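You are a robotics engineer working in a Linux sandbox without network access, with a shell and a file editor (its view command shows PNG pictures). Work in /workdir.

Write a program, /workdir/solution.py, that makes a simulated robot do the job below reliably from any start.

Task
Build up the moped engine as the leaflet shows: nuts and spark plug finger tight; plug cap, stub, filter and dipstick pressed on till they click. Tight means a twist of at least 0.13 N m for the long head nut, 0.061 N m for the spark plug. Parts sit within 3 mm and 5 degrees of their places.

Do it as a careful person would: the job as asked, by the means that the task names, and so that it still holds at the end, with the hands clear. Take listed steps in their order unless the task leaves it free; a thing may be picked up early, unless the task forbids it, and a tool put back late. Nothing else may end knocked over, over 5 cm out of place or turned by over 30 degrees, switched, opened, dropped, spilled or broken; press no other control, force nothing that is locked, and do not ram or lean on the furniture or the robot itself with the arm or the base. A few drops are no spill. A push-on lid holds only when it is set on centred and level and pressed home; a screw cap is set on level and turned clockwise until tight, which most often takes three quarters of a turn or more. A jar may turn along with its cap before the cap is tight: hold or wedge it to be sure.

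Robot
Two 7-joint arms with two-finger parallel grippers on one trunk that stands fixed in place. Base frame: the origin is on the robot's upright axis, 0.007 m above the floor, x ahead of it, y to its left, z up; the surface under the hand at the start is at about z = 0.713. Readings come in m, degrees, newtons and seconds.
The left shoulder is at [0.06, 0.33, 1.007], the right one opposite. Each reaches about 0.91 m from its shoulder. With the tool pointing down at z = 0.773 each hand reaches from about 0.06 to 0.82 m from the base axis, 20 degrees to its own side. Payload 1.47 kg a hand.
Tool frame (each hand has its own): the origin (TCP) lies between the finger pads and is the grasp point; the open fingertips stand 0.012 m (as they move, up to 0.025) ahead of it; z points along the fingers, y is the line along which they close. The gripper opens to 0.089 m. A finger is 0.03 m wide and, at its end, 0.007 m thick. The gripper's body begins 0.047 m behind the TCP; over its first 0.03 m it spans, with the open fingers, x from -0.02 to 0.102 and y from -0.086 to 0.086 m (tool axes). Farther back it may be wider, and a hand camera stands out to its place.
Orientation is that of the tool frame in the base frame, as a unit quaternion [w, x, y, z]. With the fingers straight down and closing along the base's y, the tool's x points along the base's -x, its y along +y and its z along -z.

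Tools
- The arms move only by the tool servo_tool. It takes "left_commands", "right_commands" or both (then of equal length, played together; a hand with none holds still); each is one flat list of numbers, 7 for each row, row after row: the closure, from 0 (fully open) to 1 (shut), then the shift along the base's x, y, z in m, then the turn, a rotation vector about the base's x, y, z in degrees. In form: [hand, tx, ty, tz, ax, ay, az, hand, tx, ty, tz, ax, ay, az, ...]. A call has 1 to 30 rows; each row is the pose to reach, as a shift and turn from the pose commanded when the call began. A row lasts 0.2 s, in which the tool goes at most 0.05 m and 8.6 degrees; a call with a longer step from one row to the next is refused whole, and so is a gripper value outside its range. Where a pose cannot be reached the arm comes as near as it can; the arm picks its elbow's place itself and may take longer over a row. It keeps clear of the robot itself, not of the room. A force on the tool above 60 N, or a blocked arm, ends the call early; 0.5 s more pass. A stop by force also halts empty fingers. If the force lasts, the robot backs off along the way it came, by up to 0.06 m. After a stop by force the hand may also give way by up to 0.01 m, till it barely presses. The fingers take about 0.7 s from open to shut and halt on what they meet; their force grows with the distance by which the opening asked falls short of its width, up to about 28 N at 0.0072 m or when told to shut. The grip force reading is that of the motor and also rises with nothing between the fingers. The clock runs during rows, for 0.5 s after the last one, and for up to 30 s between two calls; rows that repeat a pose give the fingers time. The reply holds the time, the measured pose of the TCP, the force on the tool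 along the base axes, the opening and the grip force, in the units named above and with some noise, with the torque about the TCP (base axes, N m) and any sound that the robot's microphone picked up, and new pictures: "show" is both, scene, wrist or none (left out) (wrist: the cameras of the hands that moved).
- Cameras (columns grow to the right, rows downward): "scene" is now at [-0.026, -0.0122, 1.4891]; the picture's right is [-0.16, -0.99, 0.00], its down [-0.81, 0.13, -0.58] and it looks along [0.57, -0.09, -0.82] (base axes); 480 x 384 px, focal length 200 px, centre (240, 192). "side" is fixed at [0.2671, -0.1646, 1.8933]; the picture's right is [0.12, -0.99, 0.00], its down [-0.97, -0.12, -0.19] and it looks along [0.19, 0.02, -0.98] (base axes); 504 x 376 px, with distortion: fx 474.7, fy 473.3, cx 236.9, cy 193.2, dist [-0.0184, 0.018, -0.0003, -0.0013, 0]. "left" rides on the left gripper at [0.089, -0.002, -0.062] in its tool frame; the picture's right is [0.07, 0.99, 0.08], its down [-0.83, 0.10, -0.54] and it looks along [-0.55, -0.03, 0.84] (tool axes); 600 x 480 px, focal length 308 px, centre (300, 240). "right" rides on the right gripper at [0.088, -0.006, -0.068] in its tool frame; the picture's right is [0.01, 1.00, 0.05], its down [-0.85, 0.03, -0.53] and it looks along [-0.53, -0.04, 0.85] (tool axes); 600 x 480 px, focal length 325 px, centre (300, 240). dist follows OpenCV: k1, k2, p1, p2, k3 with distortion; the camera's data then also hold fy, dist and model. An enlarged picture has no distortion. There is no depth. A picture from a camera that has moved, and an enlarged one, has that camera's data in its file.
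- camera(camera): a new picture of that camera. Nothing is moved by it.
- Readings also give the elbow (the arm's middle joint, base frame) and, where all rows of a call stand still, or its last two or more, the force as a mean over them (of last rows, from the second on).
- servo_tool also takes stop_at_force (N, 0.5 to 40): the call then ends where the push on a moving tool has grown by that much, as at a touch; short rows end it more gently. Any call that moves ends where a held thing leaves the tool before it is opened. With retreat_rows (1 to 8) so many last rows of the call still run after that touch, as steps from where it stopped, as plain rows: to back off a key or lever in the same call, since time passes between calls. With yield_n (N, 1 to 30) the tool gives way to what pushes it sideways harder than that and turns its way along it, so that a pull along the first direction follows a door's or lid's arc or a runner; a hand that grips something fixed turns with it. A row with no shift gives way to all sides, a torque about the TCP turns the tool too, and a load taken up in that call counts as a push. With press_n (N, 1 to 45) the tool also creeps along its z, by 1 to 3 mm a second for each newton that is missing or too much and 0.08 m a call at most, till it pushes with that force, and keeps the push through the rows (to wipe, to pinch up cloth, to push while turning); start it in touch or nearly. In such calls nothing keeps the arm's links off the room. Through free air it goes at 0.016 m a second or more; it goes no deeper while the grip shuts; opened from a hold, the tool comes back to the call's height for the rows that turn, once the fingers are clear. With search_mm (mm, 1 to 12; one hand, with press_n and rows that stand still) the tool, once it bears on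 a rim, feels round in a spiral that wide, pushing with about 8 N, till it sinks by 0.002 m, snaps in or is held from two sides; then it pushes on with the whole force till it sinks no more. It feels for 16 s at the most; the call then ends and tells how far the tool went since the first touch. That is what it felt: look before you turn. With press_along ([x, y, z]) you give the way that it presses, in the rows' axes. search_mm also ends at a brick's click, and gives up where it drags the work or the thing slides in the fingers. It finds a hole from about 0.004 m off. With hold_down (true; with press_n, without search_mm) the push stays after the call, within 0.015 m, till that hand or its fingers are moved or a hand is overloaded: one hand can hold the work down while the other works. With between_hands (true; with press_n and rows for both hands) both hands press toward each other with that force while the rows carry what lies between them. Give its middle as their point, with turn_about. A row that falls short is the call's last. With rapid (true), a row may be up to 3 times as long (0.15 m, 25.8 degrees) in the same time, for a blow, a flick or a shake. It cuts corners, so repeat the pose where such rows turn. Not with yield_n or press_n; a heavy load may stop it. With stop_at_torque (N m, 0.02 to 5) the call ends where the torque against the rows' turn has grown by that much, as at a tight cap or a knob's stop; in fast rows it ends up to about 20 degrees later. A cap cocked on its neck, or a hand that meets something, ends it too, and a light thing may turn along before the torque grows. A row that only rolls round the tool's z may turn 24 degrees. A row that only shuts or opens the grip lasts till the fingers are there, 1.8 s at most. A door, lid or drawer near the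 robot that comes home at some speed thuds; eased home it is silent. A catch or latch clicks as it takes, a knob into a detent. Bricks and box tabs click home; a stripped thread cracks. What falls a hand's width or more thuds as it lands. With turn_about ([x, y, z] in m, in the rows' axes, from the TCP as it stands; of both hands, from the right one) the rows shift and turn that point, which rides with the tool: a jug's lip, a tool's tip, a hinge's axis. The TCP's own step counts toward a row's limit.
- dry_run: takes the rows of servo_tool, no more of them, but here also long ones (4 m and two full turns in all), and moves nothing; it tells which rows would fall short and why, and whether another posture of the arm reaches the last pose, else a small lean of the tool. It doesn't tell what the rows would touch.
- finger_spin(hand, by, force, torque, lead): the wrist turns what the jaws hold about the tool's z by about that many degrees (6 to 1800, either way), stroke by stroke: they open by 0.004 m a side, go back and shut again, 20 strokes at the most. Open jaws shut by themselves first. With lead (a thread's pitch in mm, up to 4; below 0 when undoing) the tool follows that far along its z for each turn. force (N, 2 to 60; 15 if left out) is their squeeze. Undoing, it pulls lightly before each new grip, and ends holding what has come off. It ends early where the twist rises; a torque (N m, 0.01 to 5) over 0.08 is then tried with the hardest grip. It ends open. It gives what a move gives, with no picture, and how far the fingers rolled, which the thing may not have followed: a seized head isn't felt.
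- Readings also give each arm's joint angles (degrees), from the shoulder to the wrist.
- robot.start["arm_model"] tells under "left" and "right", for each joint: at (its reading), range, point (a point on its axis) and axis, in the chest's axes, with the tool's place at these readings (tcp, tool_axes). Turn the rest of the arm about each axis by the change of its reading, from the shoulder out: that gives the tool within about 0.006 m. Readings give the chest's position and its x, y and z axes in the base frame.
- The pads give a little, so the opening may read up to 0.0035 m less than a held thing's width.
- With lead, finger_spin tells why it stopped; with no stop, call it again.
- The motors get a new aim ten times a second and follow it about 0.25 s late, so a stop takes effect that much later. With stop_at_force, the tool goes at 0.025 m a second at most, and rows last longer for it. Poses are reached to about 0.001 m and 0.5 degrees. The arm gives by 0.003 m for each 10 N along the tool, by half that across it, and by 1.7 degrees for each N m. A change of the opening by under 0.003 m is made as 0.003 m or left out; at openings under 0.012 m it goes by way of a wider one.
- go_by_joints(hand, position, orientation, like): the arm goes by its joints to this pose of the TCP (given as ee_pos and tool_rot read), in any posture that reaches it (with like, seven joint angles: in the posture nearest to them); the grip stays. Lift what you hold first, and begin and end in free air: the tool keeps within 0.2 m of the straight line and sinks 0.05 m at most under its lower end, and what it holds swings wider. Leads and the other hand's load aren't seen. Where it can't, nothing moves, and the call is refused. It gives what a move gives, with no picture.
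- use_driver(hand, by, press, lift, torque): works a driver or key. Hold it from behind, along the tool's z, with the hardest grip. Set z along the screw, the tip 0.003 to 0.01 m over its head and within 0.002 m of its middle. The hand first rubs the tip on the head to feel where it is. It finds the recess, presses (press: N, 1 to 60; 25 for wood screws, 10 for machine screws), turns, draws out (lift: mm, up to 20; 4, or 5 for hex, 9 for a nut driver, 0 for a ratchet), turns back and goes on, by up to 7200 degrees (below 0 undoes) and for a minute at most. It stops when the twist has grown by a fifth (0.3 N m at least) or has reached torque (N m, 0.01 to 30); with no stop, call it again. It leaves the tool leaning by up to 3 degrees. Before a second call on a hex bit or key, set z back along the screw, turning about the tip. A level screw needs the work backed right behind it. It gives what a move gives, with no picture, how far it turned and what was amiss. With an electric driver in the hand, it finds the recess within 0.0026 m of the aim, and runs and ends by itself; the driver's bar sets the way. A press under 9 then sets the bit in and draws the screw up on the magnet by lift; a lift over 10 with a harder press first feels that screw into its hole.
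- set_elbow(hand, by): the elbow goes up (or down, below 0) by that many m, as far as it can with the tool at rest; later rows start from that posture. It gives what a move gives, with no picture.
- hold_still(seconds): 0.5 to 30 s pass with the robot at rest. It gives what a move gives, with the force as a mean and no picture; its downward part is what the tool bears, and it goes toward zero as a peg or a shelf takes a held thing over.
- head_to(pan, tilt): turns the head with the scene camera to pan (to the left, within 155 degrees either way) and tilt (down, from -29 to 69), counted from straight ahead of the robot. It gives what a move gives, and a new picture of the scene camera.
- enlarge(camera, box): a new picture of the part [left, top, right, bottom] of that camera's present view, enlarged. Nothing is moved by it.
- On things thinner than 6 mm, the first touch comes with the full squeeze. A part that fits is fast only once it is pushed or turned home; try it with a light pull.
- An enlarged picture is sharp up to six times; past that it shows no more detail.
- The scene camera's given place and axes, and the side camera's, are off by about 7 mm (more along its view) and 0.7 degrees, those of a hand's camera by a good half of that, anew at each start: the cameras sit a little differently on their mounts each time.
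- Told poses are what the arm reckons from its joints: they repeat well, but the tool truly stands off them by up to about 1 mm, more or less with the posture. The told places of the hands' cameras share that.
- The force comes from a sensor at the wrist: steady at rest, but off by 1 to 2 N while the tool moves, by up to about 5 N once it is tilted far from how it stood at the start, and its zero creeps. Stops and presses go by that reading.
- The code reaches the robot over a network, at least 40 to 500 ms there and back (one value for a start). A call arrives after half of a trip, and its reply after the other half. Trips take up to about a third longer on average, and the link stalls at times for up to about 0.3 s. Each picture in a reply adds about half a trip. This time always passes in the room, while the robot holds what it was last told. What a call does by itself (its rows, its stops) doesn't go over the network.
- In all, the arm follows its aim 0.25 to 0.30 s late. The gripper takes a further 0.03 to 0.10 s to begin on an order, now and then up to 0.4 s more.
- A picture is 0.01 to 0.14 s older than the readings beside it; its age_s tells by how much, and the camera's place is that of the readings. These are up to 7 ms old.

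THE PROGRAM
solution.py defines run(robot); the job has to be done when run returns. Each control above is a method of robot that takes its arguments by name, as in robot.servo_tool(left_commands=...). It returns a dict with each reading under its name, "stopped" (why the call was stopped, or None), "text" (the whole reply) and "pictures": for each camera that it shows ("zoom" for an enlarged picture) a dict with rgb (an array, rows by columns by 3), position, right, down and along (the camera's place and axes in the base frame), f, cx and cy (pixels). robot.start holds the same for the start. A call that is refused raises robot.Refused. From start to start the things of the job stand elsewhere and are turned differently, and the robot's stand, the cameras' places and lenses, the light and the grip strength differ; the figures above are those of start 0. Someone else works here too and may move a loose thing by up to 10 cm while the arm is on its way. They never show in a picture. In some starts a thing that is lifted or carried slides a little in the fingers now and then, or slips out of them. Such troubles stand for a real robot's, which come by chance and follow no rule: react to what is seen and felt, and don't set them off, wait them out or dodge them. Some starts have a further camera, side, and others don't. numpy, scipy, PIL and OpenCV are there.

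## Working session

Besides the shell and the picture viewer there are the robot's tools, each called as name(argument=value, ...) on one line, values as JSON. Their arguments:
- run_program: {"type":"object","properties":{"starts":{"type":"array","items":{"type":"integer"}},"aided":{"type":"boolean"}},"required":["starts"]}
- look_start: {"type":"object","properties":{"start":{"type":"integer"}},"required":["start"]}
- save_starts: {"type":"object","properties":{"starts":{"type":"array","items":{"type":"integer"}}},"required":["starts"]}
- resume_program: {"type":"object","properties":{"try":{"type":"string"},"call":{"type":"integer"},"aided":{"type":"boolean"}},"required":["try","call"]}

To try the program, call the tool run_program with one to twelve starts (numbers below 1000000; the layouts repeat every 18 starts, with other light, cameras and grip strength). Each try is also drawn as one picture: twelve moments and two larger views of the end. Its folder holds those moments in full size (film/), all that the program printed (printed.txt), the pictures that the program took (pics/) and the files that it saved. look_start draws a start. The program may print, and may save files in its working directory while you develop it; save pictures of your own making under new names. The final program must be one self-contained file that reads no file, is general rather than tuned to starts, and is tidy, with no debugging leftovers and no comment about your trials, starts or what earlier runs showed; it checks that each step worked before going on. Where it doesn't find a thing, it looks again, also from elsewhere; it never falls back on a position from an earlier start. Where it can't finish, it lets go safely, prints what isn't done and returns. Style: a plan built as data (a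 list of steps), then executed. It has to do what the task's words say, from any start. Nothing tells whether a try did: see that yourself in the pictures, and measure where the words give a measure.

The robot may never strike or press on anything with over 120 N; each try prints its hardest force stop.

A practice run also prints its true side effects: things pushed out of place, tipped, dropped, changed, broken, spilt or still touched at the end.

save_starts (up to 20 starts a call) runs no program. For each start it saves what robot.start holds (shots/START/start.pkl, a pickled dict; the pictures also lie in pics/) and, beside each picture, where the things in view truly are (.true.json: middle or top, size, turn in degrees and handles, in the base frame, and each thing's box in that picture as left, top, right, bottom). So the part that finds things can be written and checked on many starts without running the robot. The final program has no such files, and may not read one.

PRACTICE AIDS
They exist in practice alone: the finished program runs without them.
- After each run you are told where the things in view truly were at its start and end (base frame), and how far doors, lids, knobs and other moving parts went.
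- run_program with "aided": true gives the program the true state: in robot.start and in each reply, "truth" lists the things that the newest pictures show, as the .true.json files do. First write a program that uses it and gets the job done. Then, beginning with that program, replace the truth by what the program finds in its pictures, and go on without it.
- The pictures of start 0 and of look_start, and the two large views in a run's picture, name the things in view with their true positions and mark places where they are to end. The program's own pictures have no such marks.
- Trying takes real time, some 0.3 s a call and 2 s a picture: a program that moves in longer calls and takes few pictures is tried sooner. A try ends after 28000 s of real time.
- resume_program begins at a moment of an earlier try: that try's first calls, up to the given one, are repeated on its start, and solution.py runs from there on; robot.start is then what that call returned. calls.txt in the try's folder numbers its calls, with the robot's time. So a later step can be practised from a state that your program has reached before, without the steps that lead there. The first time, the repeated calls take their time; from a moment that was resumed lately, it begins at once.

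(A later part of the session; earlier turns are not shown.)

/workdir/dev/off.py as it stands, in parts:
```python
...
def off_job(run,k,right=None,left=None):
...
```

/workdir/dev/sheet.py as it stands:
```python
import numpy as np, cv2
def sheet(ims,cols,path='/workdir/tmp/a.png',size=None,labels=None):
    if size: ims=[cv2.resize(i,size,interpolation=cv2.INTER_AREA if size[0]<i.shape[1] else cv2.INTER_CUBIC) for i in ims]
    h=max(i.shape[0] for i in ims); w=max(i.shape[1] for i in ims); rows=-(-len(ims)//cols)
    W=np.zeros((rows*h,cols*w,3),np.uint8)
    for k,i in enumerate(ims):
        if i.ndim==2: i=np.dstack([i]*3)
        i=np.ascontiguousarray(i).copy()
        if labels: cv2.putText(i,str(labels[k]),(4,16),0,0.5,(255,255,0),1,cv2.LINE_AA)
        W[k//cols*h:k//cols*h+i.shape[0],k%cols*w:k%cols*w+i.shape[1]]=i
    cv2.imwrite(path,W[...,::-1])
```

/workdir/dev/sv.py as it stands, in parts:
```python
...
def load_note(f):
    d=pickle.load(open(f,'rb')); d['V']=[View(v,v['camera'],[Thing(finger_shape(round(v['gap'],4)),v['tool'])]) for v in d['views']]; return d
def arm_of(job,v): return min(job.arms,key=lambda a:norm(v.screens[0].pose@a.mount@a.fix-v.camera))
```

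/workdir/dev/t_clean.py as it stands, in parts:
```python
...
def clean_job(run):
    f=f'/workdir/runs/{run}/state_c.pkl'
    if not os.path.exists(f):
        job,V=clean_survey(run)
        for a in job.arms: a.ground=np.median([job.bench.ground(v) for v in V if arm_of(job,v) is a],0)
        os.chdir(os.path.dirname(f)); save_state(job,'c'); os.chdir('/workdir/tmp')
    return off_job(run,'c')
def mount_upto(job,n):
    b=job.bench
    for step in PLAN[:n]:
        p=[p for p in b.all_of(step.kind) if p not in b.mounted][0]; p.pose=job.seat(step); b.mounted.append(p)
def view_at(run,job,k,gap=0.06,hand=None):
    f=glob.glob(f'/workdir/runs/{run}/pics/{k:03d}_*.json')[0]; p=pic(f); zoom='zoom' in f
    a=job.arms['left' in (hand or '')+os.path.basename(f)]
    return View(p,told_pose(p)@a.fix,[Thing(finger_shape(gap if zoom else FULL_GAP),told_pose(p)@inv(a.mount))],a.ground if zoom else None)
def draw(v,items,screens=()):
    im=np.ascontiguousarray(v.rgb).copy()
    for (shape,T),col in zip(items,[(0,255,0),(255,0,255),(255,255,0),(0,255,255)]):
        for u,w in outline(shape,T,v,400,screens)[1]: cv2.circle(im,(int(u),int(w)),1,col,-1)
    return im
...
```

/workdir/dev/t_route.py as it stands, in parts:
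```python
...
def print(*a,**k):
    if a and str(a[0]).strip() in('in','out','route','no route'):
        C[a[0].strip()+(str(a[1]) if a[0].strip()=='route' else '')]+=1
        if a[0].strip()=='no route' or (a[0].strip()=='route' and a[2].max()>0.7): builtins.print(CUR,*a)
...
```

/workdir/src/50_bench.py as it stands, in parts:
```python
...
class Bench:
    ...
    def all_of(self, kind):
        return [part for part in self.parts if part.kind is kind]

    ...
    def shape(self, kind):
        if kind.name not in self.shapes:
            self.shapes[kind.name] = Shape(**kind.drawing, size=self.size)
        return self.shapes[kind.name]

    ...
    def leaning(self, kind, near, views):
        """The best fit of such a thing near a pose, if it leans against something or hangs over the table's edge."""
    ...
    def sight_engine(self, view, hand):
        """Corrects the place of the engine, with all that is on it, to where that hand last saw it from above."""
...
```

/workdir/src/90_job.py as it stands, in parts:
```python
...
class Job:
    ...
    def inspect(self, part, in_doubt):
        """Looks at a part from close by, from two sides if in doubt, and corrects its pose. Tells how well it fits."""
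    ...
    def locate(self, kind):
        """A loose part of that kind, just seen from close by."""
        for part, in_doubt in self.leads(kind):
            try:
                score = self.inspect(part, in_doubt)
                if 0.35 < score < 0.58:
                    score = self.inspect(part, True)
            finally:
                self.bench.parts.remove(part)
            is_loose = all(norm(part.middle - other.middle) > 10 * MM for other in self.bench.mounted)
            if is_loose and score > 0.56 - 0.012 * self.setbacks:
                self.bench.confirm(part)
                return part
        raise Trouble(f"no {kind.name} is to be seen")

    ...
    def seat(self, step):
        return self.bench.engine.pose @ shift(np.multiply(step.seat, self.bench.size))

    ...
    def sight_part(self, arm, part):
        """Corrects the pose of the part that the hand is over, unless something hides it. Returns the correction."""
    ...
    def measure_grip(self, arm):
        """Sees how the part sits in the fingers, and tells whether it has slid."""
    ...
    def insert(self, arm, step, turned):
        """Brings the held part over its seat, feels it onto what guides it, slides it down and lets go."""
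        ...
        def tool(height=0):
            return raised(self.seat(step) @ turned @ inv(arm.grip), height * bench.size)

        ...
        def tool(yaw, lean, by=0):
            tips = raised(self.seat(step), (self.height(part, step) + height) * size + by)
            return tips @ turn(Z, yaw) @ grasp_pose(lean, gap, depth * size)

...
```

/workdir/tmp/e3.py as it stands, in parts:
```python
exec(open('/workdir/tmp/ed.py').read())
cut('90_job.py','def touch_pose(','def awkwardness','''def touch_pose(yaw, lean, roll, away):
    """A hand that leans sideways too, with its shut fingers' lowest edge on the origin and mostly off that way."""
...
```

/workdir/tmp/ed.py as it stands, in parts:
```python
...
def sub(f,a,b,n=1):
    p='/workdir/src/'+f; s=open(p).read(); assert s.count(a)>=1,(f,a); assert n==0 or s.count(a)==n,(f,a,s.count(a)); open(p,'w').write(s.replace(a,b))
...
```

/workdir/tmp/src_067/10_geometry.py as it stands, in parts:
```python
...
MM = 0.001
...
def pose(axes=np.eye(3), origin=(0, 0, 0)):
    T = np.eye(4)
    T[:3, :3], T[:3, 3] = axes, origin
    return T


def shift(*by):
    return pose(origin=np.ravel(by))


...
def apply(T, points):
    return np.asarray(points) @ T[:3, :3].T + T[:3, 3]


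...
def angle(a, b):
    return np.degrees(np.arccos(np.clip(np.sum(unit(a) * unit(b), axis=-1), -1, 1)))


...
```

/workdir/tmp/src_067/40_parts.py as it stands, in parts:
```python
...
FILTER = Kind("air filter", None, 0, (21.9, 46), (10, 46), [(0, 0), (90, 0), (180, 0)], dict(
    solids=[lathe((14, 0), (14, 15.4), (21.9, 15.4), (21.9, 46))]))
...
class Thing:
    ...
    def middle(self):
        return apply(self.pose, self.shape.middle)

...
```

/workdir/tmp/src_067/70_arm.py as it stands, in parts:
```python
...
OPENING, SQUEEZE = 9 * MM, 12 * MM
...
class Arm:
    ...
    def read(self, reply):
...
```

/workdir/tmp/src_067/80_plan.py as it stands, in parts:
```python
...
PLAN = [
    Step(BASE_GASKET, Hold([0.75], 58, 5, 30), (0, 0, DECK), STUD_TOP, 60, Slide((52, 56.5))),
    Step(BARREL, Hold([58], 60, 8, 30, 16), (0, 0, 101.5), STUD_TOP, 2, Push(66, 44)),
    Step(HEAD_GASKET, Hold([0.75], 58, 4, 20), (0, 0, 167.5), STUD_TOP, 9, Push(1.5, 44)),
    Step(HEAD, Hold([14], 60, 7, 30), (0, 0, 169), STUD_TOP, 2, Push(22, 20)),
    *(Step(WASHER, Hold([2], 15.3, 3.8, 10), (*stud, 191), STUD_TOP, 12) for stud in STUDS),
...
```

```bash
cd /workdir && cat > dev/t_false.py <<'E'
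exec(open('/workdir/dev/t_clean.py').read())
import re
rng=np.random.default_rng(1); res=[]
for run in sys.argv[1:]:
    L=open(f'/workdir/runs/{run}/log.txt').read().split('\n'); k=0; items=[]
    for l in L:
        m=re.match(r'STEP (\d+)',l)
        if m: k=int(m[1])
        m=re.match(r'  (n\d+_\d+_again) ([\d.]+)',l)
        if m and 0.12<float(m[2])<0.5: items.append((k,m[1],float(m[2])))
    for i in sorted(rng.permutation(len(items))[:28]):
        k,n,s=items[i]; job=off_job(run,k); b=job.bench; d=load_note(f'/workdir/runs/{run}/{n}.pkl')
        for v in d['V']: v.ground=arm_of(job,v).ground
        kind=PLAN[k].kind; t=time.time()
        f=b.leaning(kind,d['fit'] if isinstance(d['fit'],np.ndarray) else d['fit'][0],d['V'])
        res.append((kind.name,s,f.score))
        if f.score>0.42 and f.score>s+0.03: print(run,n,kind.name,s,'->',round(f.score,2),apply(f.pose,b.shape(kind).middle).round(3),round(angle(f.pose[:3,2],Z)),round(time.time()-t,1))
for name in sorted({r[0] for r in res}):
    a=np.array([r[1:] for r in res if r[0]==name]); print(name,len(a),a.mean(0).round(2),a.max(0).round(2))
E
(OMP_NUM_THREADS=1 timeout 300 python dev/t_false.py 066_start46 066_start37 > tmp/f1.txt 2>&1 &) ; OMP_NUM_THREADS=1 timeout 300 python dev/t_false.py 066_start38 066_start39 066_start44 066_start45 > tmp/f2.txt 2>&1; while pgrep -f t_false.py >/dev/null 2>&1 && [ $((i++)) -lt 60 ]; do sleep 2; done; tail -25 tmp/f1.txt tmp/f2.txt 2>/dev/null || (tail -n 25 tmp/f1.txt; tail -n 25 tmp/f2.txt)
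```

```text
066_start46 n1568_230_again spark plug 0.15 -> 0.45 [ 0.691 -0.144  0.754] 13 1.4
Traceback (most recent call last):
  File "/workdir/dev/t_false.py", line 12, in <module>
    k,n,s=items[i]; job=off_job(run,k); b=job.bench; d=load_note(f'/workdir/runs/{run}/{n}.pkl')
                        ~~~~~~~^^^^^^^
  File "<string>", line 7, in off_job
FileNotFoundError: [Errno 2] No such file or directory: '/workdir/runs/066_start46/state_14.pkl'
066_start38 n0753_138_again spark plug 0.35 -> 0.82 [0.465 0.187 0.738] 105 1.5
066_start38 n1120_200_again dipstick 0.17 -> 0.8 [ 0.59  -0.008  0.75 ] 180 1.7
dipstick 1 [0.17 0.8 ] [0.17 0.8 ]
head nut 3 [0.31 0.25] [0.4  0.39]
intake stub 4 [0.2  0.21] [0.26 0.24]
plug cap 2 [0.3  0.31] [0.38 0.39]
spark plug 3 [0.32 0.47] [0.42 0.82]
washer 15 [0.28 0.24] [0.48 0.42]
```

```bash
cd /workdir && python - <<'E'
exec(open('/workdir/tmp/ed.py').read())
sub('90_job.py','score > 0.56 - 0.012 * self.setbacks','score > 0.56 - 0.012 * min(self.setbacks, 8)',1)
E
python dev/build.py && grep -c "#D" solution.py; awk 'length>120' solution.py | wc -l; python -c "import sys; sys.path.insert(0,'.'); import solution; print(len(solution.PLAN))"; cp solution.py tmp/clean_069.py; rm -rf tmp/src_069; cp -r src tmp/src_069; diff tmp/clean_067.py solution.py
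```

```text
2177 lines 114005 bytes
0
0
17
922c922
<                  for axis in near[:3, :3].T if abs(axis[2]) < 0.8 for by in range(-48, 49, 6)]
---
>                  for axis in near[:3, :3].T if abs(axis[2]) < 0.8 for by in range(0, 360, 6)]
1662c1662,1663
<         if in_doubt or fit.score < 0.55:
---
>         is_sunk = bench.engine.distance([np.r_[part.middle[:2], part.bottom + 2 * MM]])[0] < 0.25 * MM
>         if in_doubt or is_sunk or fit.score < 0.55:
1669c1670
<             if 0.2 < fit.score < 0.65:
---
>             if 0.12 < fit.score < 0.65:
1717c1718
<             if is_loose and score > 0.56 - 0.012 * self.setbacks:
---
>             if is_loose and score > 0.56 - 0.012 * min(self.setbacks, 8):
1895a1897
>         choices.append(self.bench.free_places(part, part.pose)[:48])
2159c2161
<                 if self.setbacks >= 14:
---
>                 if self.setbacks >= 12:
```

run_program(starts=[158,163,164,165,166,167,168,169])

```text
start 158: the program ran to its end; ended at 2161 s after 753 calls; force stops 0; side effects: none; picture: runs/070_start158/film.png
truly, at the start (base frame, m): base gasket middle [0.443, 0.157, 0.728], turned 63.0 degrees; finned cylinder barrel middle [0.384, 0.432, 0.744], turned -21.0 degrees; copper head gasket middle [0.467, 0.254, 0.728], turned 80.0 degrees; cylinder head middle [0.545, 0.335, 0.727], turned -7.0 degrees; thick washer middle [0.402, -0.2, 0.729], turned 96.0 degrees; thick washer middle [0.393, -0.245, 0.729], turned 67.0 degrees; thick washer middle [0.382, -0.289, 0.729], turned -122.0 degrees; thick washer middle [0.373, -0.336, 0.729], turned 94.0 degrees; long head nut middle [0.47, -0.285, 0.718], turned 136.0 degrees; long head nut middle [0.434, -0.323, 0.718], turned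 175.0 degrees; long head nut middle [0.395, -0.067, 0.718], turned 17.0 degrees; long head nut middle [0.461, -0.209, 0.718], turned -136.0 degrees; spark plug middle [0.744, -0.413, 0.72], turned 105.0 degrees; spark plug cap middle [0.56, -0.371, 0.721], turned -83.0 degrees; intake stub middle [0.615, -0.088, 0.731], turned -172.0 degrees; air filter middle [0.452, -0.417, 0.734], turned -77.0 degrees
truly, at the end (base frame, m): base gasket middle [0.546, 0.049, 0.813], turned 94.0 degrees; finned cylinder barrel middle [0.546, 0.048, 0.847], turned 94.0 degrees; copper head gasket middle [0.546, 0.048, 0.881], turned 94.0 degrees; cylinder head middle [0.545, 0.048, 0.898], turned 94.0 degrees; long head nut middle [0.525, 0.023, 0.921], turned 34.0 degrees; long head nut middle [0.569, 0.026, 0.921], turned 115.0 degrees; long head nut middle [0.522, 0.071, 0.921], turned 125.0 degrees; long head nut middle [0.566, 0.074, 0.921], turned 114.0 degrees; spark plug middle [0.545, 0.048, 0.925], turned -102.0 degrees; spark plug cap middle [0.545, 0.048, 0.962], turned 168.0 degrees; intake stub middle [0.551, -0.038, 0.806], turned 101.0 degrees; air filter middle [0.551, -0.038, 0.835], turned -114.0 degrees; oil dipstick middle [0.555, -0.092, 0.796], turned -56.0 degrees
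Setback: the fingers did not get the cylinder barrel.
The engine is built up.

start 163: the program ran to its end; ended at 2116 s after 718 calls; force stops 0; side effects: none; picture: runs/070_start163/film.png
truly, at the start (base frame, m): base gasket middle [0.307, 0.076, 0.733], turned 108.0 degrees; finned cylinder barrel middle [0.43, 0.151, 0.749], turned -53.0 degrees; copper head gasket middle [0.307, 0.188, 0.733], turned 70.0 degrees; cylinder head middle [0.513, 0.287, 0.732], turned 152.0 degrees; thick washer middle [0.271, -0.205, 0.734], turned -57.0 degrees; thick washer middle [0.275, -0.253, 0.734], turned 84.0 degrees; thick washer middle [0.278, -0.3, 0.734], turned -103.0 degrees; thick washer middle [0.282, -0.348, 0.734], turned -70.0 degrees; long head nut middle [0.561, -0.231, 0.722], turned 142.0 degrees; long head nut middle [0.314, -0.019, 0.722], turned 25.0 degrees; long head nut middle [0.605, -0.21, 0.722], turned 96.0 degrees; long head nut middle [0.537, -0.176, 0.722], turned -124.0 degrees; spark plug middle [0.574, -0.009, 0.724], turned 72.0 degrees; spark plug cap middle [0.55, 0.094, 0.726], turned -102.0 degrees; intake stub middle [0.244, -0.037, 0.73], turned 101.0 degrees; air filter middle [0.581, -0.101, 0.739], turned 18.0 degrees
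truly, at the end (base frame, m): base gasket middle [0.428, 0.034, 0.82], turned 91.0 degrees; finned cylinder barrel middle [0.428, 0.033, 0.855], turned -89.0 degrees; copper head gasket middle [0.428, 0.033, 0.89], turned 91.0 degrees; cylinder head middle [0.426, 0.034, 0.908], turned 91.0 degrees; thick washer middle [0.404, 0.058, 0.916], turned -27.0 degrees; thick washer middle [0.451, 0.009, 0.916], turned 110.0 degrees; thick washer middle [0.405, 0.009, 0.916], turned 25.0 degrees; thick washer middle [0.45, 0.06, 0.916], turned 102.0 degrees; long head nut middle [0.405, 0.008, 0.932], turned 137.0 degrees; long head nut middle [0.451, 0.009, 0.932], turned 52.0 degrees; long head nut middle [0.404, 0.058, 0.932], turned -128.0 degrees; long head nut middle [0.45, 0.059, 0.932], turned -115.0 degrees; spark plug middle [0.426, 0.034, 0.936], turned 107.0 degrees; spark plug cap middle [0.426, 0.034, 0.974], turned 49.0 degrees; intake stub middle [0.429, -0.056, 0.813], turned -39.0 degrees; air filter middle [0.429, -0.056, 0.843], turned 33.0 degrees
The engine is built up.

start 164: the program ran to its end; ended at 1847 s after 690 calls; force stops 0; side effects: none; picture: runs/070_start164/film.png
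truly, at the start (base frame, m): base gasket middle [0.346, 0.353, 0.741], turned 95.0 degrees; finned cylinder barrel middle [0.322, 0.095, 0.758], turned 178.0 degrees; copper head gasket middle [0.321, 0.256, 0.741], turned 69.0 degrees; cylinder head middle [0.532, 0.339, 0.741], turned 13.0 degrees; thick washer middle [0.304, -0.113, 0.743], turned 89.0 degrees; thick washer middle [0.297, -0.159, 0.743], turned 83.0 degrees; thick washer middle [0.291, -0.204, 0.743], turned 65.0 degrees; thick washer middle [0.284, -0.251, 0.743], turned 107.0 degrees; long head nut middle [0.297, 0.005, 0.731], turned 103.0 degrees; long head nut middle [0.586, -0.325, 0.731], turned -122.0 degrees; long head nut middle [0.509, -0.122, 0.731], turned 58.0 degrees; long head nut middle [0.302, -0.347, 0.731], turned 58.0 degrees; spark plug middle [0.237, -0.111, 0.733], turned -16.0 degrees; spark plug cap middle [0.591, -0.071, 0.735], turned -176.0 degrees; intake stub middle [0.612, -0.26, 0.739], turned -129.0 degrees; air filter middle [0.637, 0.09, 0.748], turned -55.0 degrees
truly, at the end (base frame, m): base gasket middle [0.484, 0.118, 0.826], turned -96.0 degrees; finned cylinder barrel middle [0.484, 0.118, 0.86], turned -96.0 degrees; copper head gasket middle [0.483, 0.118, 0.895], turned 84.0 degrees; cylinder head middle [0.484, 0.118, 0.911], turned -95.0 degrees; thick washer middle [0.503, 0.092, 0.92], turned 121.0 degrees; thick washer middle [0.464, 0.145, 0.919], turned 77.0 degrees; thick washer middle [0.458, 0.096, 0.92], turned 122.0 degrees; thick washer middle [0.508, 0.14, 0.919], turned 129.0 degrees; long head nut middle [0.503, 0.091, 0.935], turned 143.0 degrees; long head nut middle [0.508, 0.14, 0.935], turned -3.0 degrees; long head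 nut middle [0.463, 0.144, 0.935], turned -11.0 degrees; long head nut middle [0.458, 0.096, 0.935], turned -2.0 degrees; spark plug middle [0.484, 0.118, 0.939], turned 24.0 degrees; spark plug cap middle [0.484, 0.118, 0.976], turned 53.0 degrees; intake stub middle [0.474, 0.031, 0.82], turned -157.0 degrees; air filter middle [0.474, 0.031, 0.849], turned -178.0 degrees
The engine is built up.

start 165: the program ran to its end; ended at 2146 s after 754 calls; force stops 0; side effects: none; picture: runs/070_start165/film.png
truly, at the start (base frame, m): base gasket middle [0.286, 0.458, 0.73], turned 93.0 degrees; finned cylinder barrel middle [0.439, 0.486, 0.748], turned 66.0 degrees; copper head gasket middle [0.31, 0.35, 0.73], turned -78.0 degrees; cylinder head middle [0.549, 0.489, 0.731], turned -174.0 degrees; thick washer middle [0.354, -0.109, 0.733], turned 106.0 degrees; thick washer middle [0.358, -0.155, 0.733], turned -90.0 degrees; thick washer middle [0.365, -0.201, 0.733], turned -71.0 degrees; thick washer middle [0.369, -0.248, 0.733], turned 78.0 degrees; long head nut middle [0.599, 0.207, 0.721], turned 38.0 degrees; long head nut middle [0.744, -0.059, 0.721], turned 135.0 degrees; long head nut middle [0.34, 0.037, 0.721], turned -45.0 degrees; long head nut middle [0.295, 0.246, 0.721], turned -44.0 degrees; spark plug middle [0.258, -0.034, 0.723], turned -126.0 degrees; spark plug cap middle [0.523, -0.012, 0.725], turned -153.0 degrees; intake stub middle [0.629, -0.073, 0.729], turned 24.0 degrees; air filter middle [0.569, 0.077, 0.738], turned -65.0 degrees
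truly, at the end (base frame, m): base gasket middle [0.468, 0.226, 0.817], turned 92.0 degrees; finned cylinder barrel middle [0.468, 0.226, 0.851], turned 93.0 degrees; copper head gasket middle [0.468, 0.226, 0.885], turned 93.0 degrees; cylinder head middle [0.468, 0.226, 0.902], turned -87.0 degrees; thick washer middle [0.446, 0.2, 0.91], turned 159.0 degrees; thick washer middle [0.489, 0.251, 0.91], turned -33.0 degrees; thick washer middle [0.491, 0.202, 0.91], turned -49.0 degrees; thick washer middle [0.443, 0.249, 0.91], turned -55.0 degrees; long head nut middle [0.49, 0.202, 0.926], turned 101.0 degrees; long head nut middle [0.444, 0.249, 0.926], turned -169.0 degrees; long head nut middle [0.489, 0.251, 0.926], turned -69.0 degrees; long head nut middle [0.446, 0.201, 0.926], turned 133.0 degrees; spark plug middle [0.468, 0.226, 0.929], turned -94.0 degrees; spark plug cap middle [0.468, 0.226, 0.967], turned -88.0 degrees; intake stub middle [0.47, 0.138, 0.81], turned 43.0 degrees; air filter middle [0.47, 0.138, 0.839], turned -120.0 degrees
Setback: the right arm has no free way.
Setback: the fingers did not get the head nut.
The engine is built up.

start 166: the program ran to its end; ended at 2646 s after 948 calls; force stops 0; side effects: none; picture: runs/070_start166/film.png
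truly, at the start (base frame, m): base gasket middle [0.452, -0.048, 0.735], turned 82.0 degrees; finned cylinder barrel middle [0.459, 0.064, 0.75], turned -119.0 degrees; copper head gasket middle [0.451, -0.157, 0.735], turned -81.0 degrees; cylinder head middle [0.648, 0.425, 0.734], turned -110.0 degrees; thick washer middle [0.445, 0.316, 0.736], turned 94.0 degrees; thick washer middle [0.436, 0.274, 0.736], turned 98.0 degrees; thick washer middle [0.427, 0.233, 0.736], turned -94.0 degrees; thick washer middle [0.42, 0.189, 0.736], turned 63.0 degrees; long head nut middle [0.728, -0.098, 0.725], turned -142.0 degrees; long head nut middle [0.525, -0.163, 0.725], turned -88.0 degrees; long head nut middle [0.667, -0.348, 0.725], turned 21.0 degrees; long head nut middle [0.745, -0.185, 0.725], turned -55.0 degrees; spark plug middle [0.461, -0.326, 0.727], turned 135.0 degrees; spark plug cap middle [0.586, -0.323, 0.729], turned -174.0 degrees; intake stub middle [0.666, -0.138, 0.733], turned 69.0 degrees; air filter middle [0.705, 0.111, 0.741], turned -93.0 degrees
truly, at the end (base frame, m): base gasket middle [0.595, 0.103, 0.814], turned 96.0 degrees; finned cylinder barrel middle [0.594, 0.104, 0.845], turned -85.0 degrees; copper head gasket middle [0.594, 0.104, 0.877], turned -85.0 degrees; cylinder head middle [0.595, 0.105, 0.892], turned -84.0 degrees; thick washer middle [0.617, 0.083, 0.9], turned 146.0 degrees; thick washer middle [0.572, 0.124, 0.9], turned 150.0 degrees; thick washer middle [0.576, 0.079, 0.9], turned -26.0 degrees; thick washer middle [0.613, 0.128, 0.9], turned 155.0 degrees; long head nut middle [0.571, 0.124, 0.914], turned 92.0 degrees; long head nut middle [0.612, 0.128, 0.914], turned 70.0 degrees; long head nut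 middle [0.617, 0.083, 0.914], turned -97.0 degrees; long head nut middle [0.576, 0.079, 0.914], turned -19.0 degrees; spark plug cap middle [0.595, 0.105, 0.952], turned 172.0 degrees; intake stub middle [0.602, 0.024, 0.808], turned 64.0 degrees; air filter middle [0.602, 0.024, 0.835], turned 75.0 degrees; oil dipstick middle [0.608, -0.027, 0.798], turned -85.0 degrees
Setback: no head nut is to be seen.
Setback: no head nut is to be seen.
The engine is built up.

start 167: the program ran to its end; ended at 1991 s after 764 calls; force stops 0; side effects: none; picture: runs/070_start167/film.png
truly, at the start (base frame, m): base gasket middle [0.325, 0.4, 0.734], turned -88.0 degrees; finned cylinder barrel middle [0.525, 0.297, 0.749], turned 117.0 degrees; copper head gasket middle [0.353, 0.303, 0.734], turned -76.0 degrees; cylinder head middle [0.55, 0.458, 0.733], turned -18.0 degrees; thick washer middle [0.381, -0.114, 0.734], turned 120.0 degrees; thick washer middle [0.379, -0.157, 0.734], turned -90.0 degrees; thick washer middle [0.378, -0.201, 0.734], turned -82.0 degrees; thick washer middle [0.377, -0.244, 0.734], turned 70.0 degrees; long head nut middle [0.329, 0.162, 0.724], turned -172.0 degrees; long head nut middle [0.318, -0.007, 0.724], turned -134.0 degrees; long head nut middle [0.43, -0.276, 0.724], turned 137.0 degrees; long head nut middle [0.313, -0.203, 0.724], turned 50.0 degrees; spark plug middle [0.365, 0.062, 0.725], turned -144.0 degrees; spark plug cap middle [0.464, -0.314, 0.727], turned -8.0 degrees; intake stub middle [0.559, -0.33, 0.731], turned -89.0 degrees; air filter middle [0.6, 0.04, 0.739], turned 58.0 degrees
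truly, at the end (base frame, m): base gasket middle [0.491, 0.165, 0.813], turned 94.0 degrees; finned cylinder barrel middle [0.49, 0.164, 0.845], turned 93.0 degrees; copper head gasket middle [0.491, 0.165, 0.876], turned -87.0 degrees; cylinder head middle [0.49, 0.165, 0.892], turned -87.0 degrees; thick washer middle [0.512, 0.144, 0.9], turned 157.0 degrees; thick washer middle [0.468, 0.187, 0.9], turned -60.0 degrees; thick washer middle [0.509, 0.189, 0.9], turned -16.0 degrees; thick washer middle [0.471, 0.141, 0.9], turned 130.0 degrees; long head nut middle [0.509, 0.189, 0.914], turned -8.0 degrees; long head nut middle [0.468, 0.187, 0.914], turned -1.0 degrees; long head nut middle [0.471, 0.141, 0.914], turned -62.0 degrees; long head nut middle [0.512, 0.144, 0.914], turned 133.0 degrees; spark plug middle [0.49, 0.165, 0.918], turned 17.0 degrees; spark plug cap middle [0.49, 0.165, 0.953], turned -72.0 degrees; intake stub middle [0.495, 0.084, 0.807], turned -122.0 degrees; air filter middle [0.495, 0.084, 0.834], turned -20.0 degrees
Setback: the fingers did not get the head nut.
The engine is built up.

start 168: the program ran to its end; ended at 1934 s after 673 calls; force stops 0; side effects: none; picture: runs/070_start168/film.png
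truly, at the start (base frame, m): base gasket middle [0.409, 0.309, 0.73], turned -71.0 degrees; finned cylinder barrel middle [0.361, 0.17, 0.748], turned 145.0 degrees; copper head gasket middle [0.386, 0.417, 0.73], turned 114.0 degrees; cylinder head middle [0.547, 0.326, 0.73], turned -109.0 degrees; thick washer middle [0.341, -0.02, 0.732], turned 70.0 degrees; thick washer middle [0.333, -0.065, 0.732], turned -117.0 degrees; thick washer middle [0.32, -0.11, 0.732], turned 63.0 degrees; thick washer middle [0.31, -0.157, 0.732], turned -105.0 degrees; long head nut middle [0.408, -0.158, 0.721], turned -26.0 degrees; long head nut middle [0.399, 0.016, 0.721], turned -127.0 degrees; long head nut middle [0.604, 0.037, 0.721], turned 3.0 degrees; long head nut middle [0.586, -0.059, 0.721], turned -63.0 degrees; spark plug middle [0.65, 0.121, 0.722], turned 84.0 degrees; spark plug cap middle [0.566, -0.351, 0.724], turned 99.0 degrees; intake stub middle [0.345, 0.055, 0.729], turned -118.0 degrees; air filter middle [0.674, -0.23, 0.737], turned -112.0 degrees
truly, at the end (base frame, m): base gasket middle [0.504, 0.127, 0.817], turned -91.0 degrees; finned cylinder barrel middle [0.503, 0.127, 0.852], turned 89.0 degrees; copper head gasket middle [0.503, 0.128, 0.886], turned 88.0 degrees; cylinder head middle [0.503, 0.128, 0.903], turned -92.0 degrees; thick washer middle [0.526, 0.151, 0.912], turned 168.0 degrees; thick washer middle [0.48, 0.104, 0.912], turned -52.0 degrees; thick washer middle [0.481, 0.152, 0.912], turned -41.0 degrees; thick washer middle [0.525, 0.102, 0.912], turned -71.0 degrees; long head nut middle [0.48, 0.104, 0.927], turned -47.0 degrees; long head nut middle [0.525, 0.103, 0.927], turned 93.0 degrees; long head nut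 middle [0.481, 0.153, 0.927], turned -42.0 degrees; long head nut middle [0.526, 0.152, 0.927], turned -57.0 degrees; spark plug middle [0.503, 0.128, 0.931], turned 171.0 degrees; spark plug cap middle [0.503, 0.128, 0.969], turned -77.0 degrees; intake stub middle [0.5, 0.04, 0.811], turned -165.0 degrees; air filter middle [0.5, 0.04, 0.84], turned -66.0 degrees
Setback: the air filter has been moved.
The engine is built up.

start 169: the program ran to its end; ended at 3392 s after 1250 calls; force stops 0; side effects: none; picture: runs/070_start169/film.png
truly, at the start (base frame, m): base gasket middle [0.468, 0.23, 0.745], turned -87.0 degrees; finned cylinder barrel middle [0.69, 0.031, 0.763], turned -176.0 degrees; copper head gasket middle [0.475, 0.121, 0.745], turned -87.0 degrees; cylinder head middle [0.697, 0.196, 0.745], turned -115.0 degrees; thick washer middle [0.457, -0.168, 0.747], turned -90.0 degrees; thick washer middle [0.456, -0.215, 0.747], turned -90.0 degrees; thick washer middle [0.456, -0.263, 0.747], turned -90.0 degrees; thick washer middle [0.456, -0.31, 0.747], turned -90.0 degrees; long head nut middle [0.741, -0.345, 0.735], turned -143.0 degrees; long head nut middle [0.444, -0.103, 0.735], turned 160.0 degrees; long head nut middle [0.398, -0.072, 0.735], turned 152.0 degrees; long head nut middle [0.495, -0.109, 0.735], turned -60.0 degrees; spark plug middle [0.644, -0.275, 0.737], turned -51.0 degrees; spark plug cap middle [0.483, -0.001, 0.739], turned 43.0 degrees; intake stub middle [0.432, -0.532, 0.744], turned -79.0 degrees; air filter middle [0.584, -0.527, 0.752], turned -124.0 degrees
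truly, at the end (base frame, m): base gasket middle [0.577, -0.027, 0.832], turned -89.0 degrees; finned cylinder barrel middle [0.576, -0.025, 0.867], turned 91.0 degrees; copper head gasket middle [0.577, -0.025, 0.902], turned -89.0 degrees; cylinder head middle [0.576, -0.025, 0.919], turned 91.0 degrees; thick washer middle [0.554, -0.052, 0.927], turned -61.0 degrees; thick washer middle [0.553, -0.001, 0.927], turned -148.0 degrees; thick washer middle [0.598, -0.05, 0.927], turned -131.0 degrees; thick washer middle [0.597, 0.0, 0.927], turned -127.0 degrees; long head nut middle [0.554, -0.051, 0.943], turned -174.0 degrees; long head nut middle [0.552, -0.002, 0.943], turned 174.0 degrees; long head nut middle [0.598, -0.001, 0.943], turned 148.0 degrees; long head nut middle [0.599, -0.05, 0.943], turned 0.0 degrees; spark plug middle [0.576, -0.025, 0.947], turned 113.0 degrees; spark plug cap middle [0.576, -0.025, 0.985], turned 102.0 degrees; intake stub middle [0.578, -0.114, 0.827], turned -70.0 degrees; air filter middle [0.587, -0.101, 0.863], turned -130.0 degrees
Setback: the air filter is not on its seat.
Setback: the air filter is not on its seat.
Setback: the air filter is not on its seat.
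Setback: the air filter is not on its seat.
Setback: the left arm stopped in row 11 (left hand): the force on the tool changed by as much as was asked; the commanded pose now lies on the row's line, as far along as the tool got.
Setback: there is no room to grip the air filter.
Setback: there is no room for a hand.
Setback: there is no room for a hand.
Setback: there is no room for a hand.
Setback: there is no room to grip the air filter.
Setback: there is no room to grip the air filter.
Setback: no air filter is to be seen.
Stopped: no air filter is to be seen. Not done: air filter.
```

```bash
cd /workdir; stat -c '%n %z' runs/070_* | cut -c1-40; ls runs/070_start169/pics | grep png | sort -n | awk -F_ '$1>=700 && $1<=900' | sed 's/.png//' | tr '\n' ' '
```

```text
runs/070_start158 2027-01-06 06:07:52.01
runs/070_start163 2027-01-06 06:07:31.21
runs/070_start164 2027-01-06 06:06:46.63
runs/070_start165 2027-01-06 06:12:12.87
runs/070_start166 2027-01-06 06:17:00.87
runs/070_start167 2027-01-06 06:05:59.10
runs/070_start168 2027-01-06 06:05:07.41
runs/070_start169 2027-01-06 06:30:50.48
704_zoom 707_zoom 710_zoom 719_zoom 720_zoom 724_zoom 729_zoom 730_zoom 733_zoom 736_zoom 737_zoom 740_zoom 743_zoom 744_zoom 748_zoom 756_zoom 759_zoom 763_zoom 767_zoom 770_zoom 780_right 783_right 787_right 794_zoom 798_zoom 804_zoom 808_zoom 812_zoom 816_zoom 821_right 824_right 826_right 828_right 830_right 832_right 834_right 836_right 841_left 846_left 848_left 850_left 852_left 854_left 856_left 858_left 864_zoom 867_zoom 872_right 877_right 881_left 887_zoom 890_zoom 897_zoom 
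```

save_starts(starts=[169,165,166,167,155])

```text
shots/169: start.pkl, pics/000_scene.true.json, pics/000_right.true.json, pics/000_left.true.json, pics/000_side.true.json
shots/165: start.pkl, pics/000_scene.true.json, pics/000_right.true.json, pics/000_left.true.json, pics/000_side.true.json
shots/166: start.pkl, pics/000_scene.true.json, pics/000_right.true.json, pics/000_left.true.json, pics/000_side.true.json
shots/167: start.pkl, pics/000_scene.true.json, pics/000_right.true.json, pics/000_left.true.json, pics/000_side.true.json
shots/155: start.pkl, pics/000_scene.true.json, pics/000_right.true.json, pics/000_left.true.json, pics/000_side.true.json
```

```bash
cd /workdir && python - <<'E'
exec(open('/workdir/dev/sheet.py').read())
n='707 710 719 720 724 729 730 733 736 737 740 743 744 748 756 759 763 770 794 798'.split()
sheet([cv2.imread(f'/workdir/runs/070_start169/pics/{k}_zoom.png')[...,::-1] for k in n],5,size=(300,240),labels=n)
E
```

```text
(no output)
```

View /workdir/tmp/a.png

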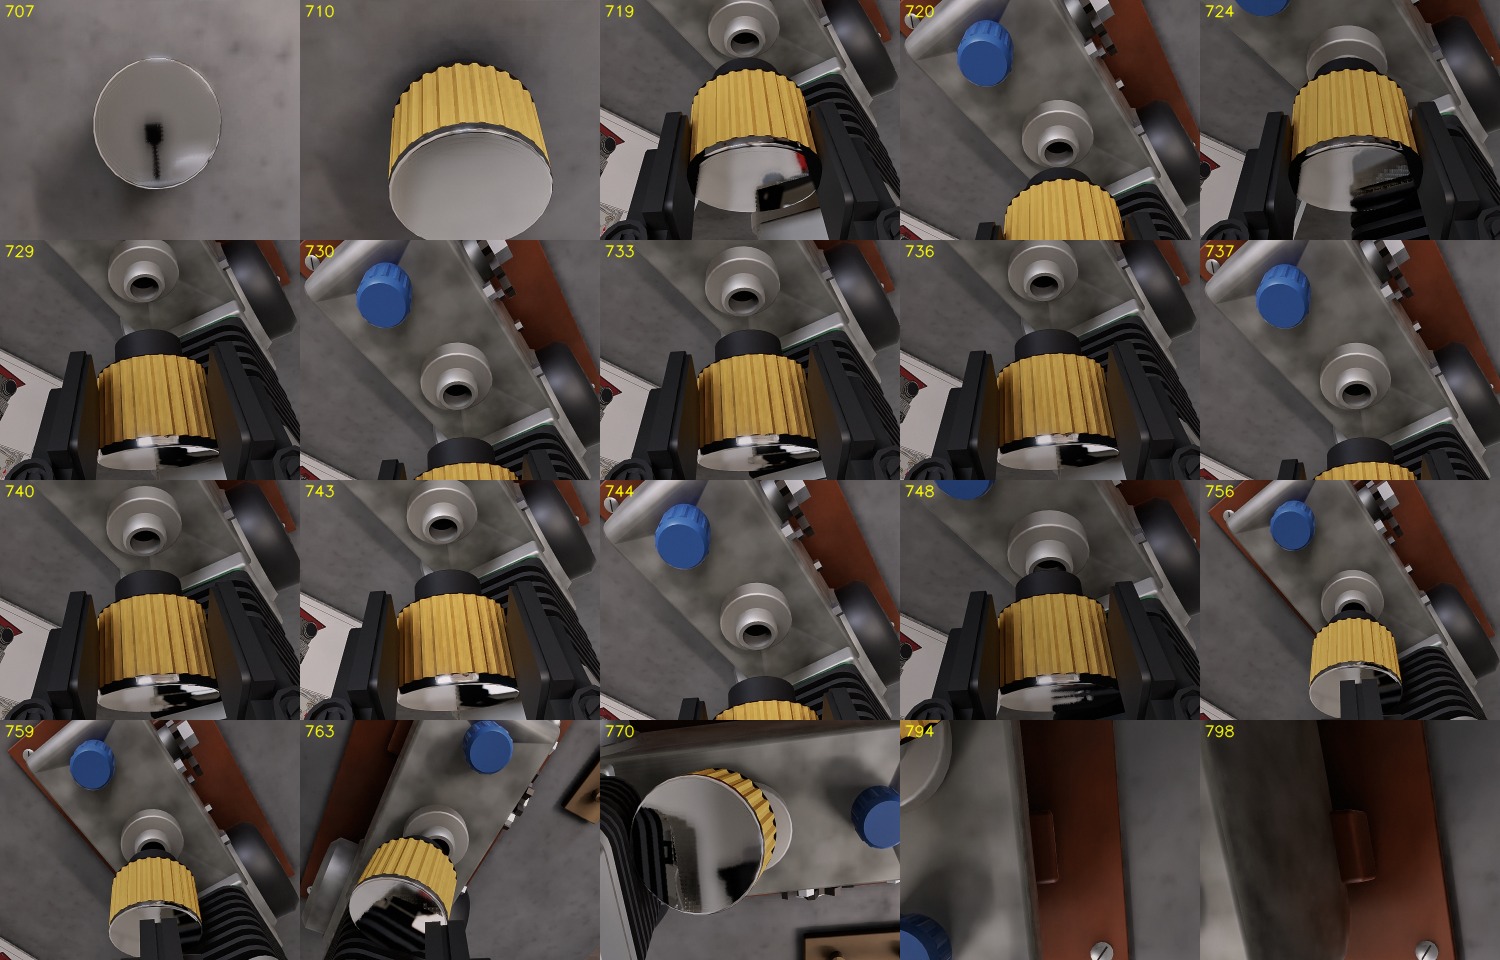

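```bash
cd /workdir && cat > dev/t_169.py <<'E'
exec(open('/workdir/dev/t_clean.py').read())
run='070_start169'
job=clean_job(run); b=job.bench; mount_upto(job,16)
step=PLAN[16]; part=b.all_of(FILTER)[0]; a=job.arms[0]
print(b.size,b.engine.pose[:3,3].round(4),job.seat(step)[:3,3].round(4),part.middle.round(4))
def at(k,gap):
    v=view_at(run,job,k,gap); a.tool=a.aim=v.screens[0].pose; a.gap=gap; a.look=lambda *x:v
    if a.held: part.pose=a.tool@a.grip
    return v
w=43.8*b.size
v=at(707,0.06); job.view_of=lambda p:v; job.view_from=lambda *p:v; print(job.inspect(part,False))
at(710,w+OPENING); job.sight_part(a,part); hover=a.tool
print('lean',angle(hover[:3,2],-Z),part.middle.round(4))
a.held=part; a.grip=inv(hover@shift(0.06*Z))@part.pose; a.grip[1,3]=0
ims=[]
for k in (719,720,724,729,730,733,736,737,740,743,744,748):
    v=at(k,w-2*MM)
    if k in (720,730,737,744): b.sight_engine(v,a.name); print(k,'seat',job.seat(step)[:3,3].round(4)); continue
    before=part.pose; s=job.measure_grip(a)
    print(k,'slid',s,'toollean',round(angle(a.tool[:3,2],-Z),1),'tilt',round(part.tilt,1),'off',((part.pose-job.seat(step))[:3,3]/MM).round(1))
    ims.append(draw(v,[(part.shape,part.pose),(part.shape,before)],b.fixtures))
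sheet(ims,4,size=(400,320))
E
OMP_NUM_THREADS=1 timeout 550 python dev/t_169.py 2>&1 | tail -40; python - <<'E'
L=[l.split() for l in open('/workdir/runs/070_start169/calls.txt')]
pics=[i for i,l in enumerate(L) if l[3] in('enlarge',)]
import glob,os
Z=sorted(int(os.path.basename(f).split('_')[0]) for f in glob.glob('/workdir/runs/070_start169/pics/*zoom.png'))
m=dict(zip(pics,Z)); i0=pics[Z.index(719)]
print(' '.join(f"{L[i][0]}:{float(L[i][1])-float(L[i-1][1]):.1f}:{m.get(i,L[i][3][:5])}" for i in range(i0-3,i0+36)))
E
```

```text
0.0010260585720031012 [ 0.5759 -0.0249  0.7292] [ 0.5778 -0.1131  0.8316] [ 0.5864 -0.5266  0.7528]
  n0049_001_locate 0.84 [-0.9 -0.1 -0. ] 
0.8436277610808506
  n0049_002_hover 0.86 [ 0.  -0.5 -0.4] 
lean 9.961524569687441 [ 0.5855 -0.5272  0.7524]
  n0049_003_grip 0.77 [-1.2 -0.1  0.4] [ 0.  -0.4  0.1]
719 slid False toollean 10.3 tilt 0.8 off [ 2.4  0.6 34.7]
  n0049_004_engine 0.72 [ 0.6 -0.2 -0.1] 
720 seat [ 0.5785 -0.1133  0.8316]
  n0049_005_grip 0.74 [-0.1 -0.   0. ] [-0.1  0.   0.2]
724 slid False toollean 9.6 tilt 0.1 off [0.2 0.  6.4]
  n0049_006_grip 0.19 [-1.2  0.   4. ] [  0.1 -11.1  -0.1]
729 slid False toollean 9.8 tilt 0.2 off [-0.  -0.4 34.6]
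  n0049_007_engine 0.64 [ 0.6 -0.4  0.8] 
730 seat [ 0.5784 -0.1135  0.8325]
  n0049_008_grip 0.36 [-5.4  0.7 -7.2] [ 0.5  9.4 -0.1]
733 slid False toollean 9.8 tilt 0.2 off [-0.5  0.9 22.3]
  n0049_009_grip 0.33 [-6.   0.2 -6.7] [ 1.1  9.5 -0.3]
736 slid False toollean 9.1 tilt 0.5 off [ 0.3 -0.2 34.8]
  n0049_010_engine 0.64 [ 0.6 -0.3  0.5] 
737 seat [ 0.5784 -0.1135  0.8321]
  n0049_011_grip 0.37 [-3.1  0.9 -8.8] [ 0.4  9.2 -0.2]
740 slid False toollean 9.8 tilt 0.2 off [ 0.1  0.8 22.4]
  n0049_012_grip 0.33 [-4.   0.6 -8.1] [ 1.   9.2 -0.2]
743 slid False toollean 9.5 tilt 0.4 off [-0.3 -0.5 33.3]
  n0049_013_engine 0.62 [ 0.7 -0.4  0.5] 
744 seat [ 0.5785 -0.1136  0.8321]
  n0049_014_grip 0.33 [ 8.6  0.1 -2.2] [-0.4 -5.4 -0. ]
748 slid False toollean 9.6 tilt 0.4 off [ 0.7 -0.8  4.5]
655:2.2:go_by 656:3.4:go_by 657:2.2:servo 658:0.3:719 659:0.7:720 660:1.9:servo 661:1.6:servo 662:1.8:servo 663:0.3:724 664:8.4:servo 665:2.3:servo 666:1.5:servo 667:0.3:729 668:0.8:730 669:1.8:servo 670:1.6:servo 671:0.3:733 672:1.7:servo 673:1.0:servo 674:0.3:736 675:0.7:737 676:2.0:servo 677:1.7:servo 678:0.2:740 679:1.8:servo 680:1.0:servo 681:0.3:743 682:0.7:744 683:2.0:servo 684:1.6:servo 685:2.0:servo 686:0.2:748 687:3.3:servo 688:1.6:servo 689:2.5:servo 690:2.8:servo 691:1.4:servo 692:1.3:go_by 693:1.0:servo
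```

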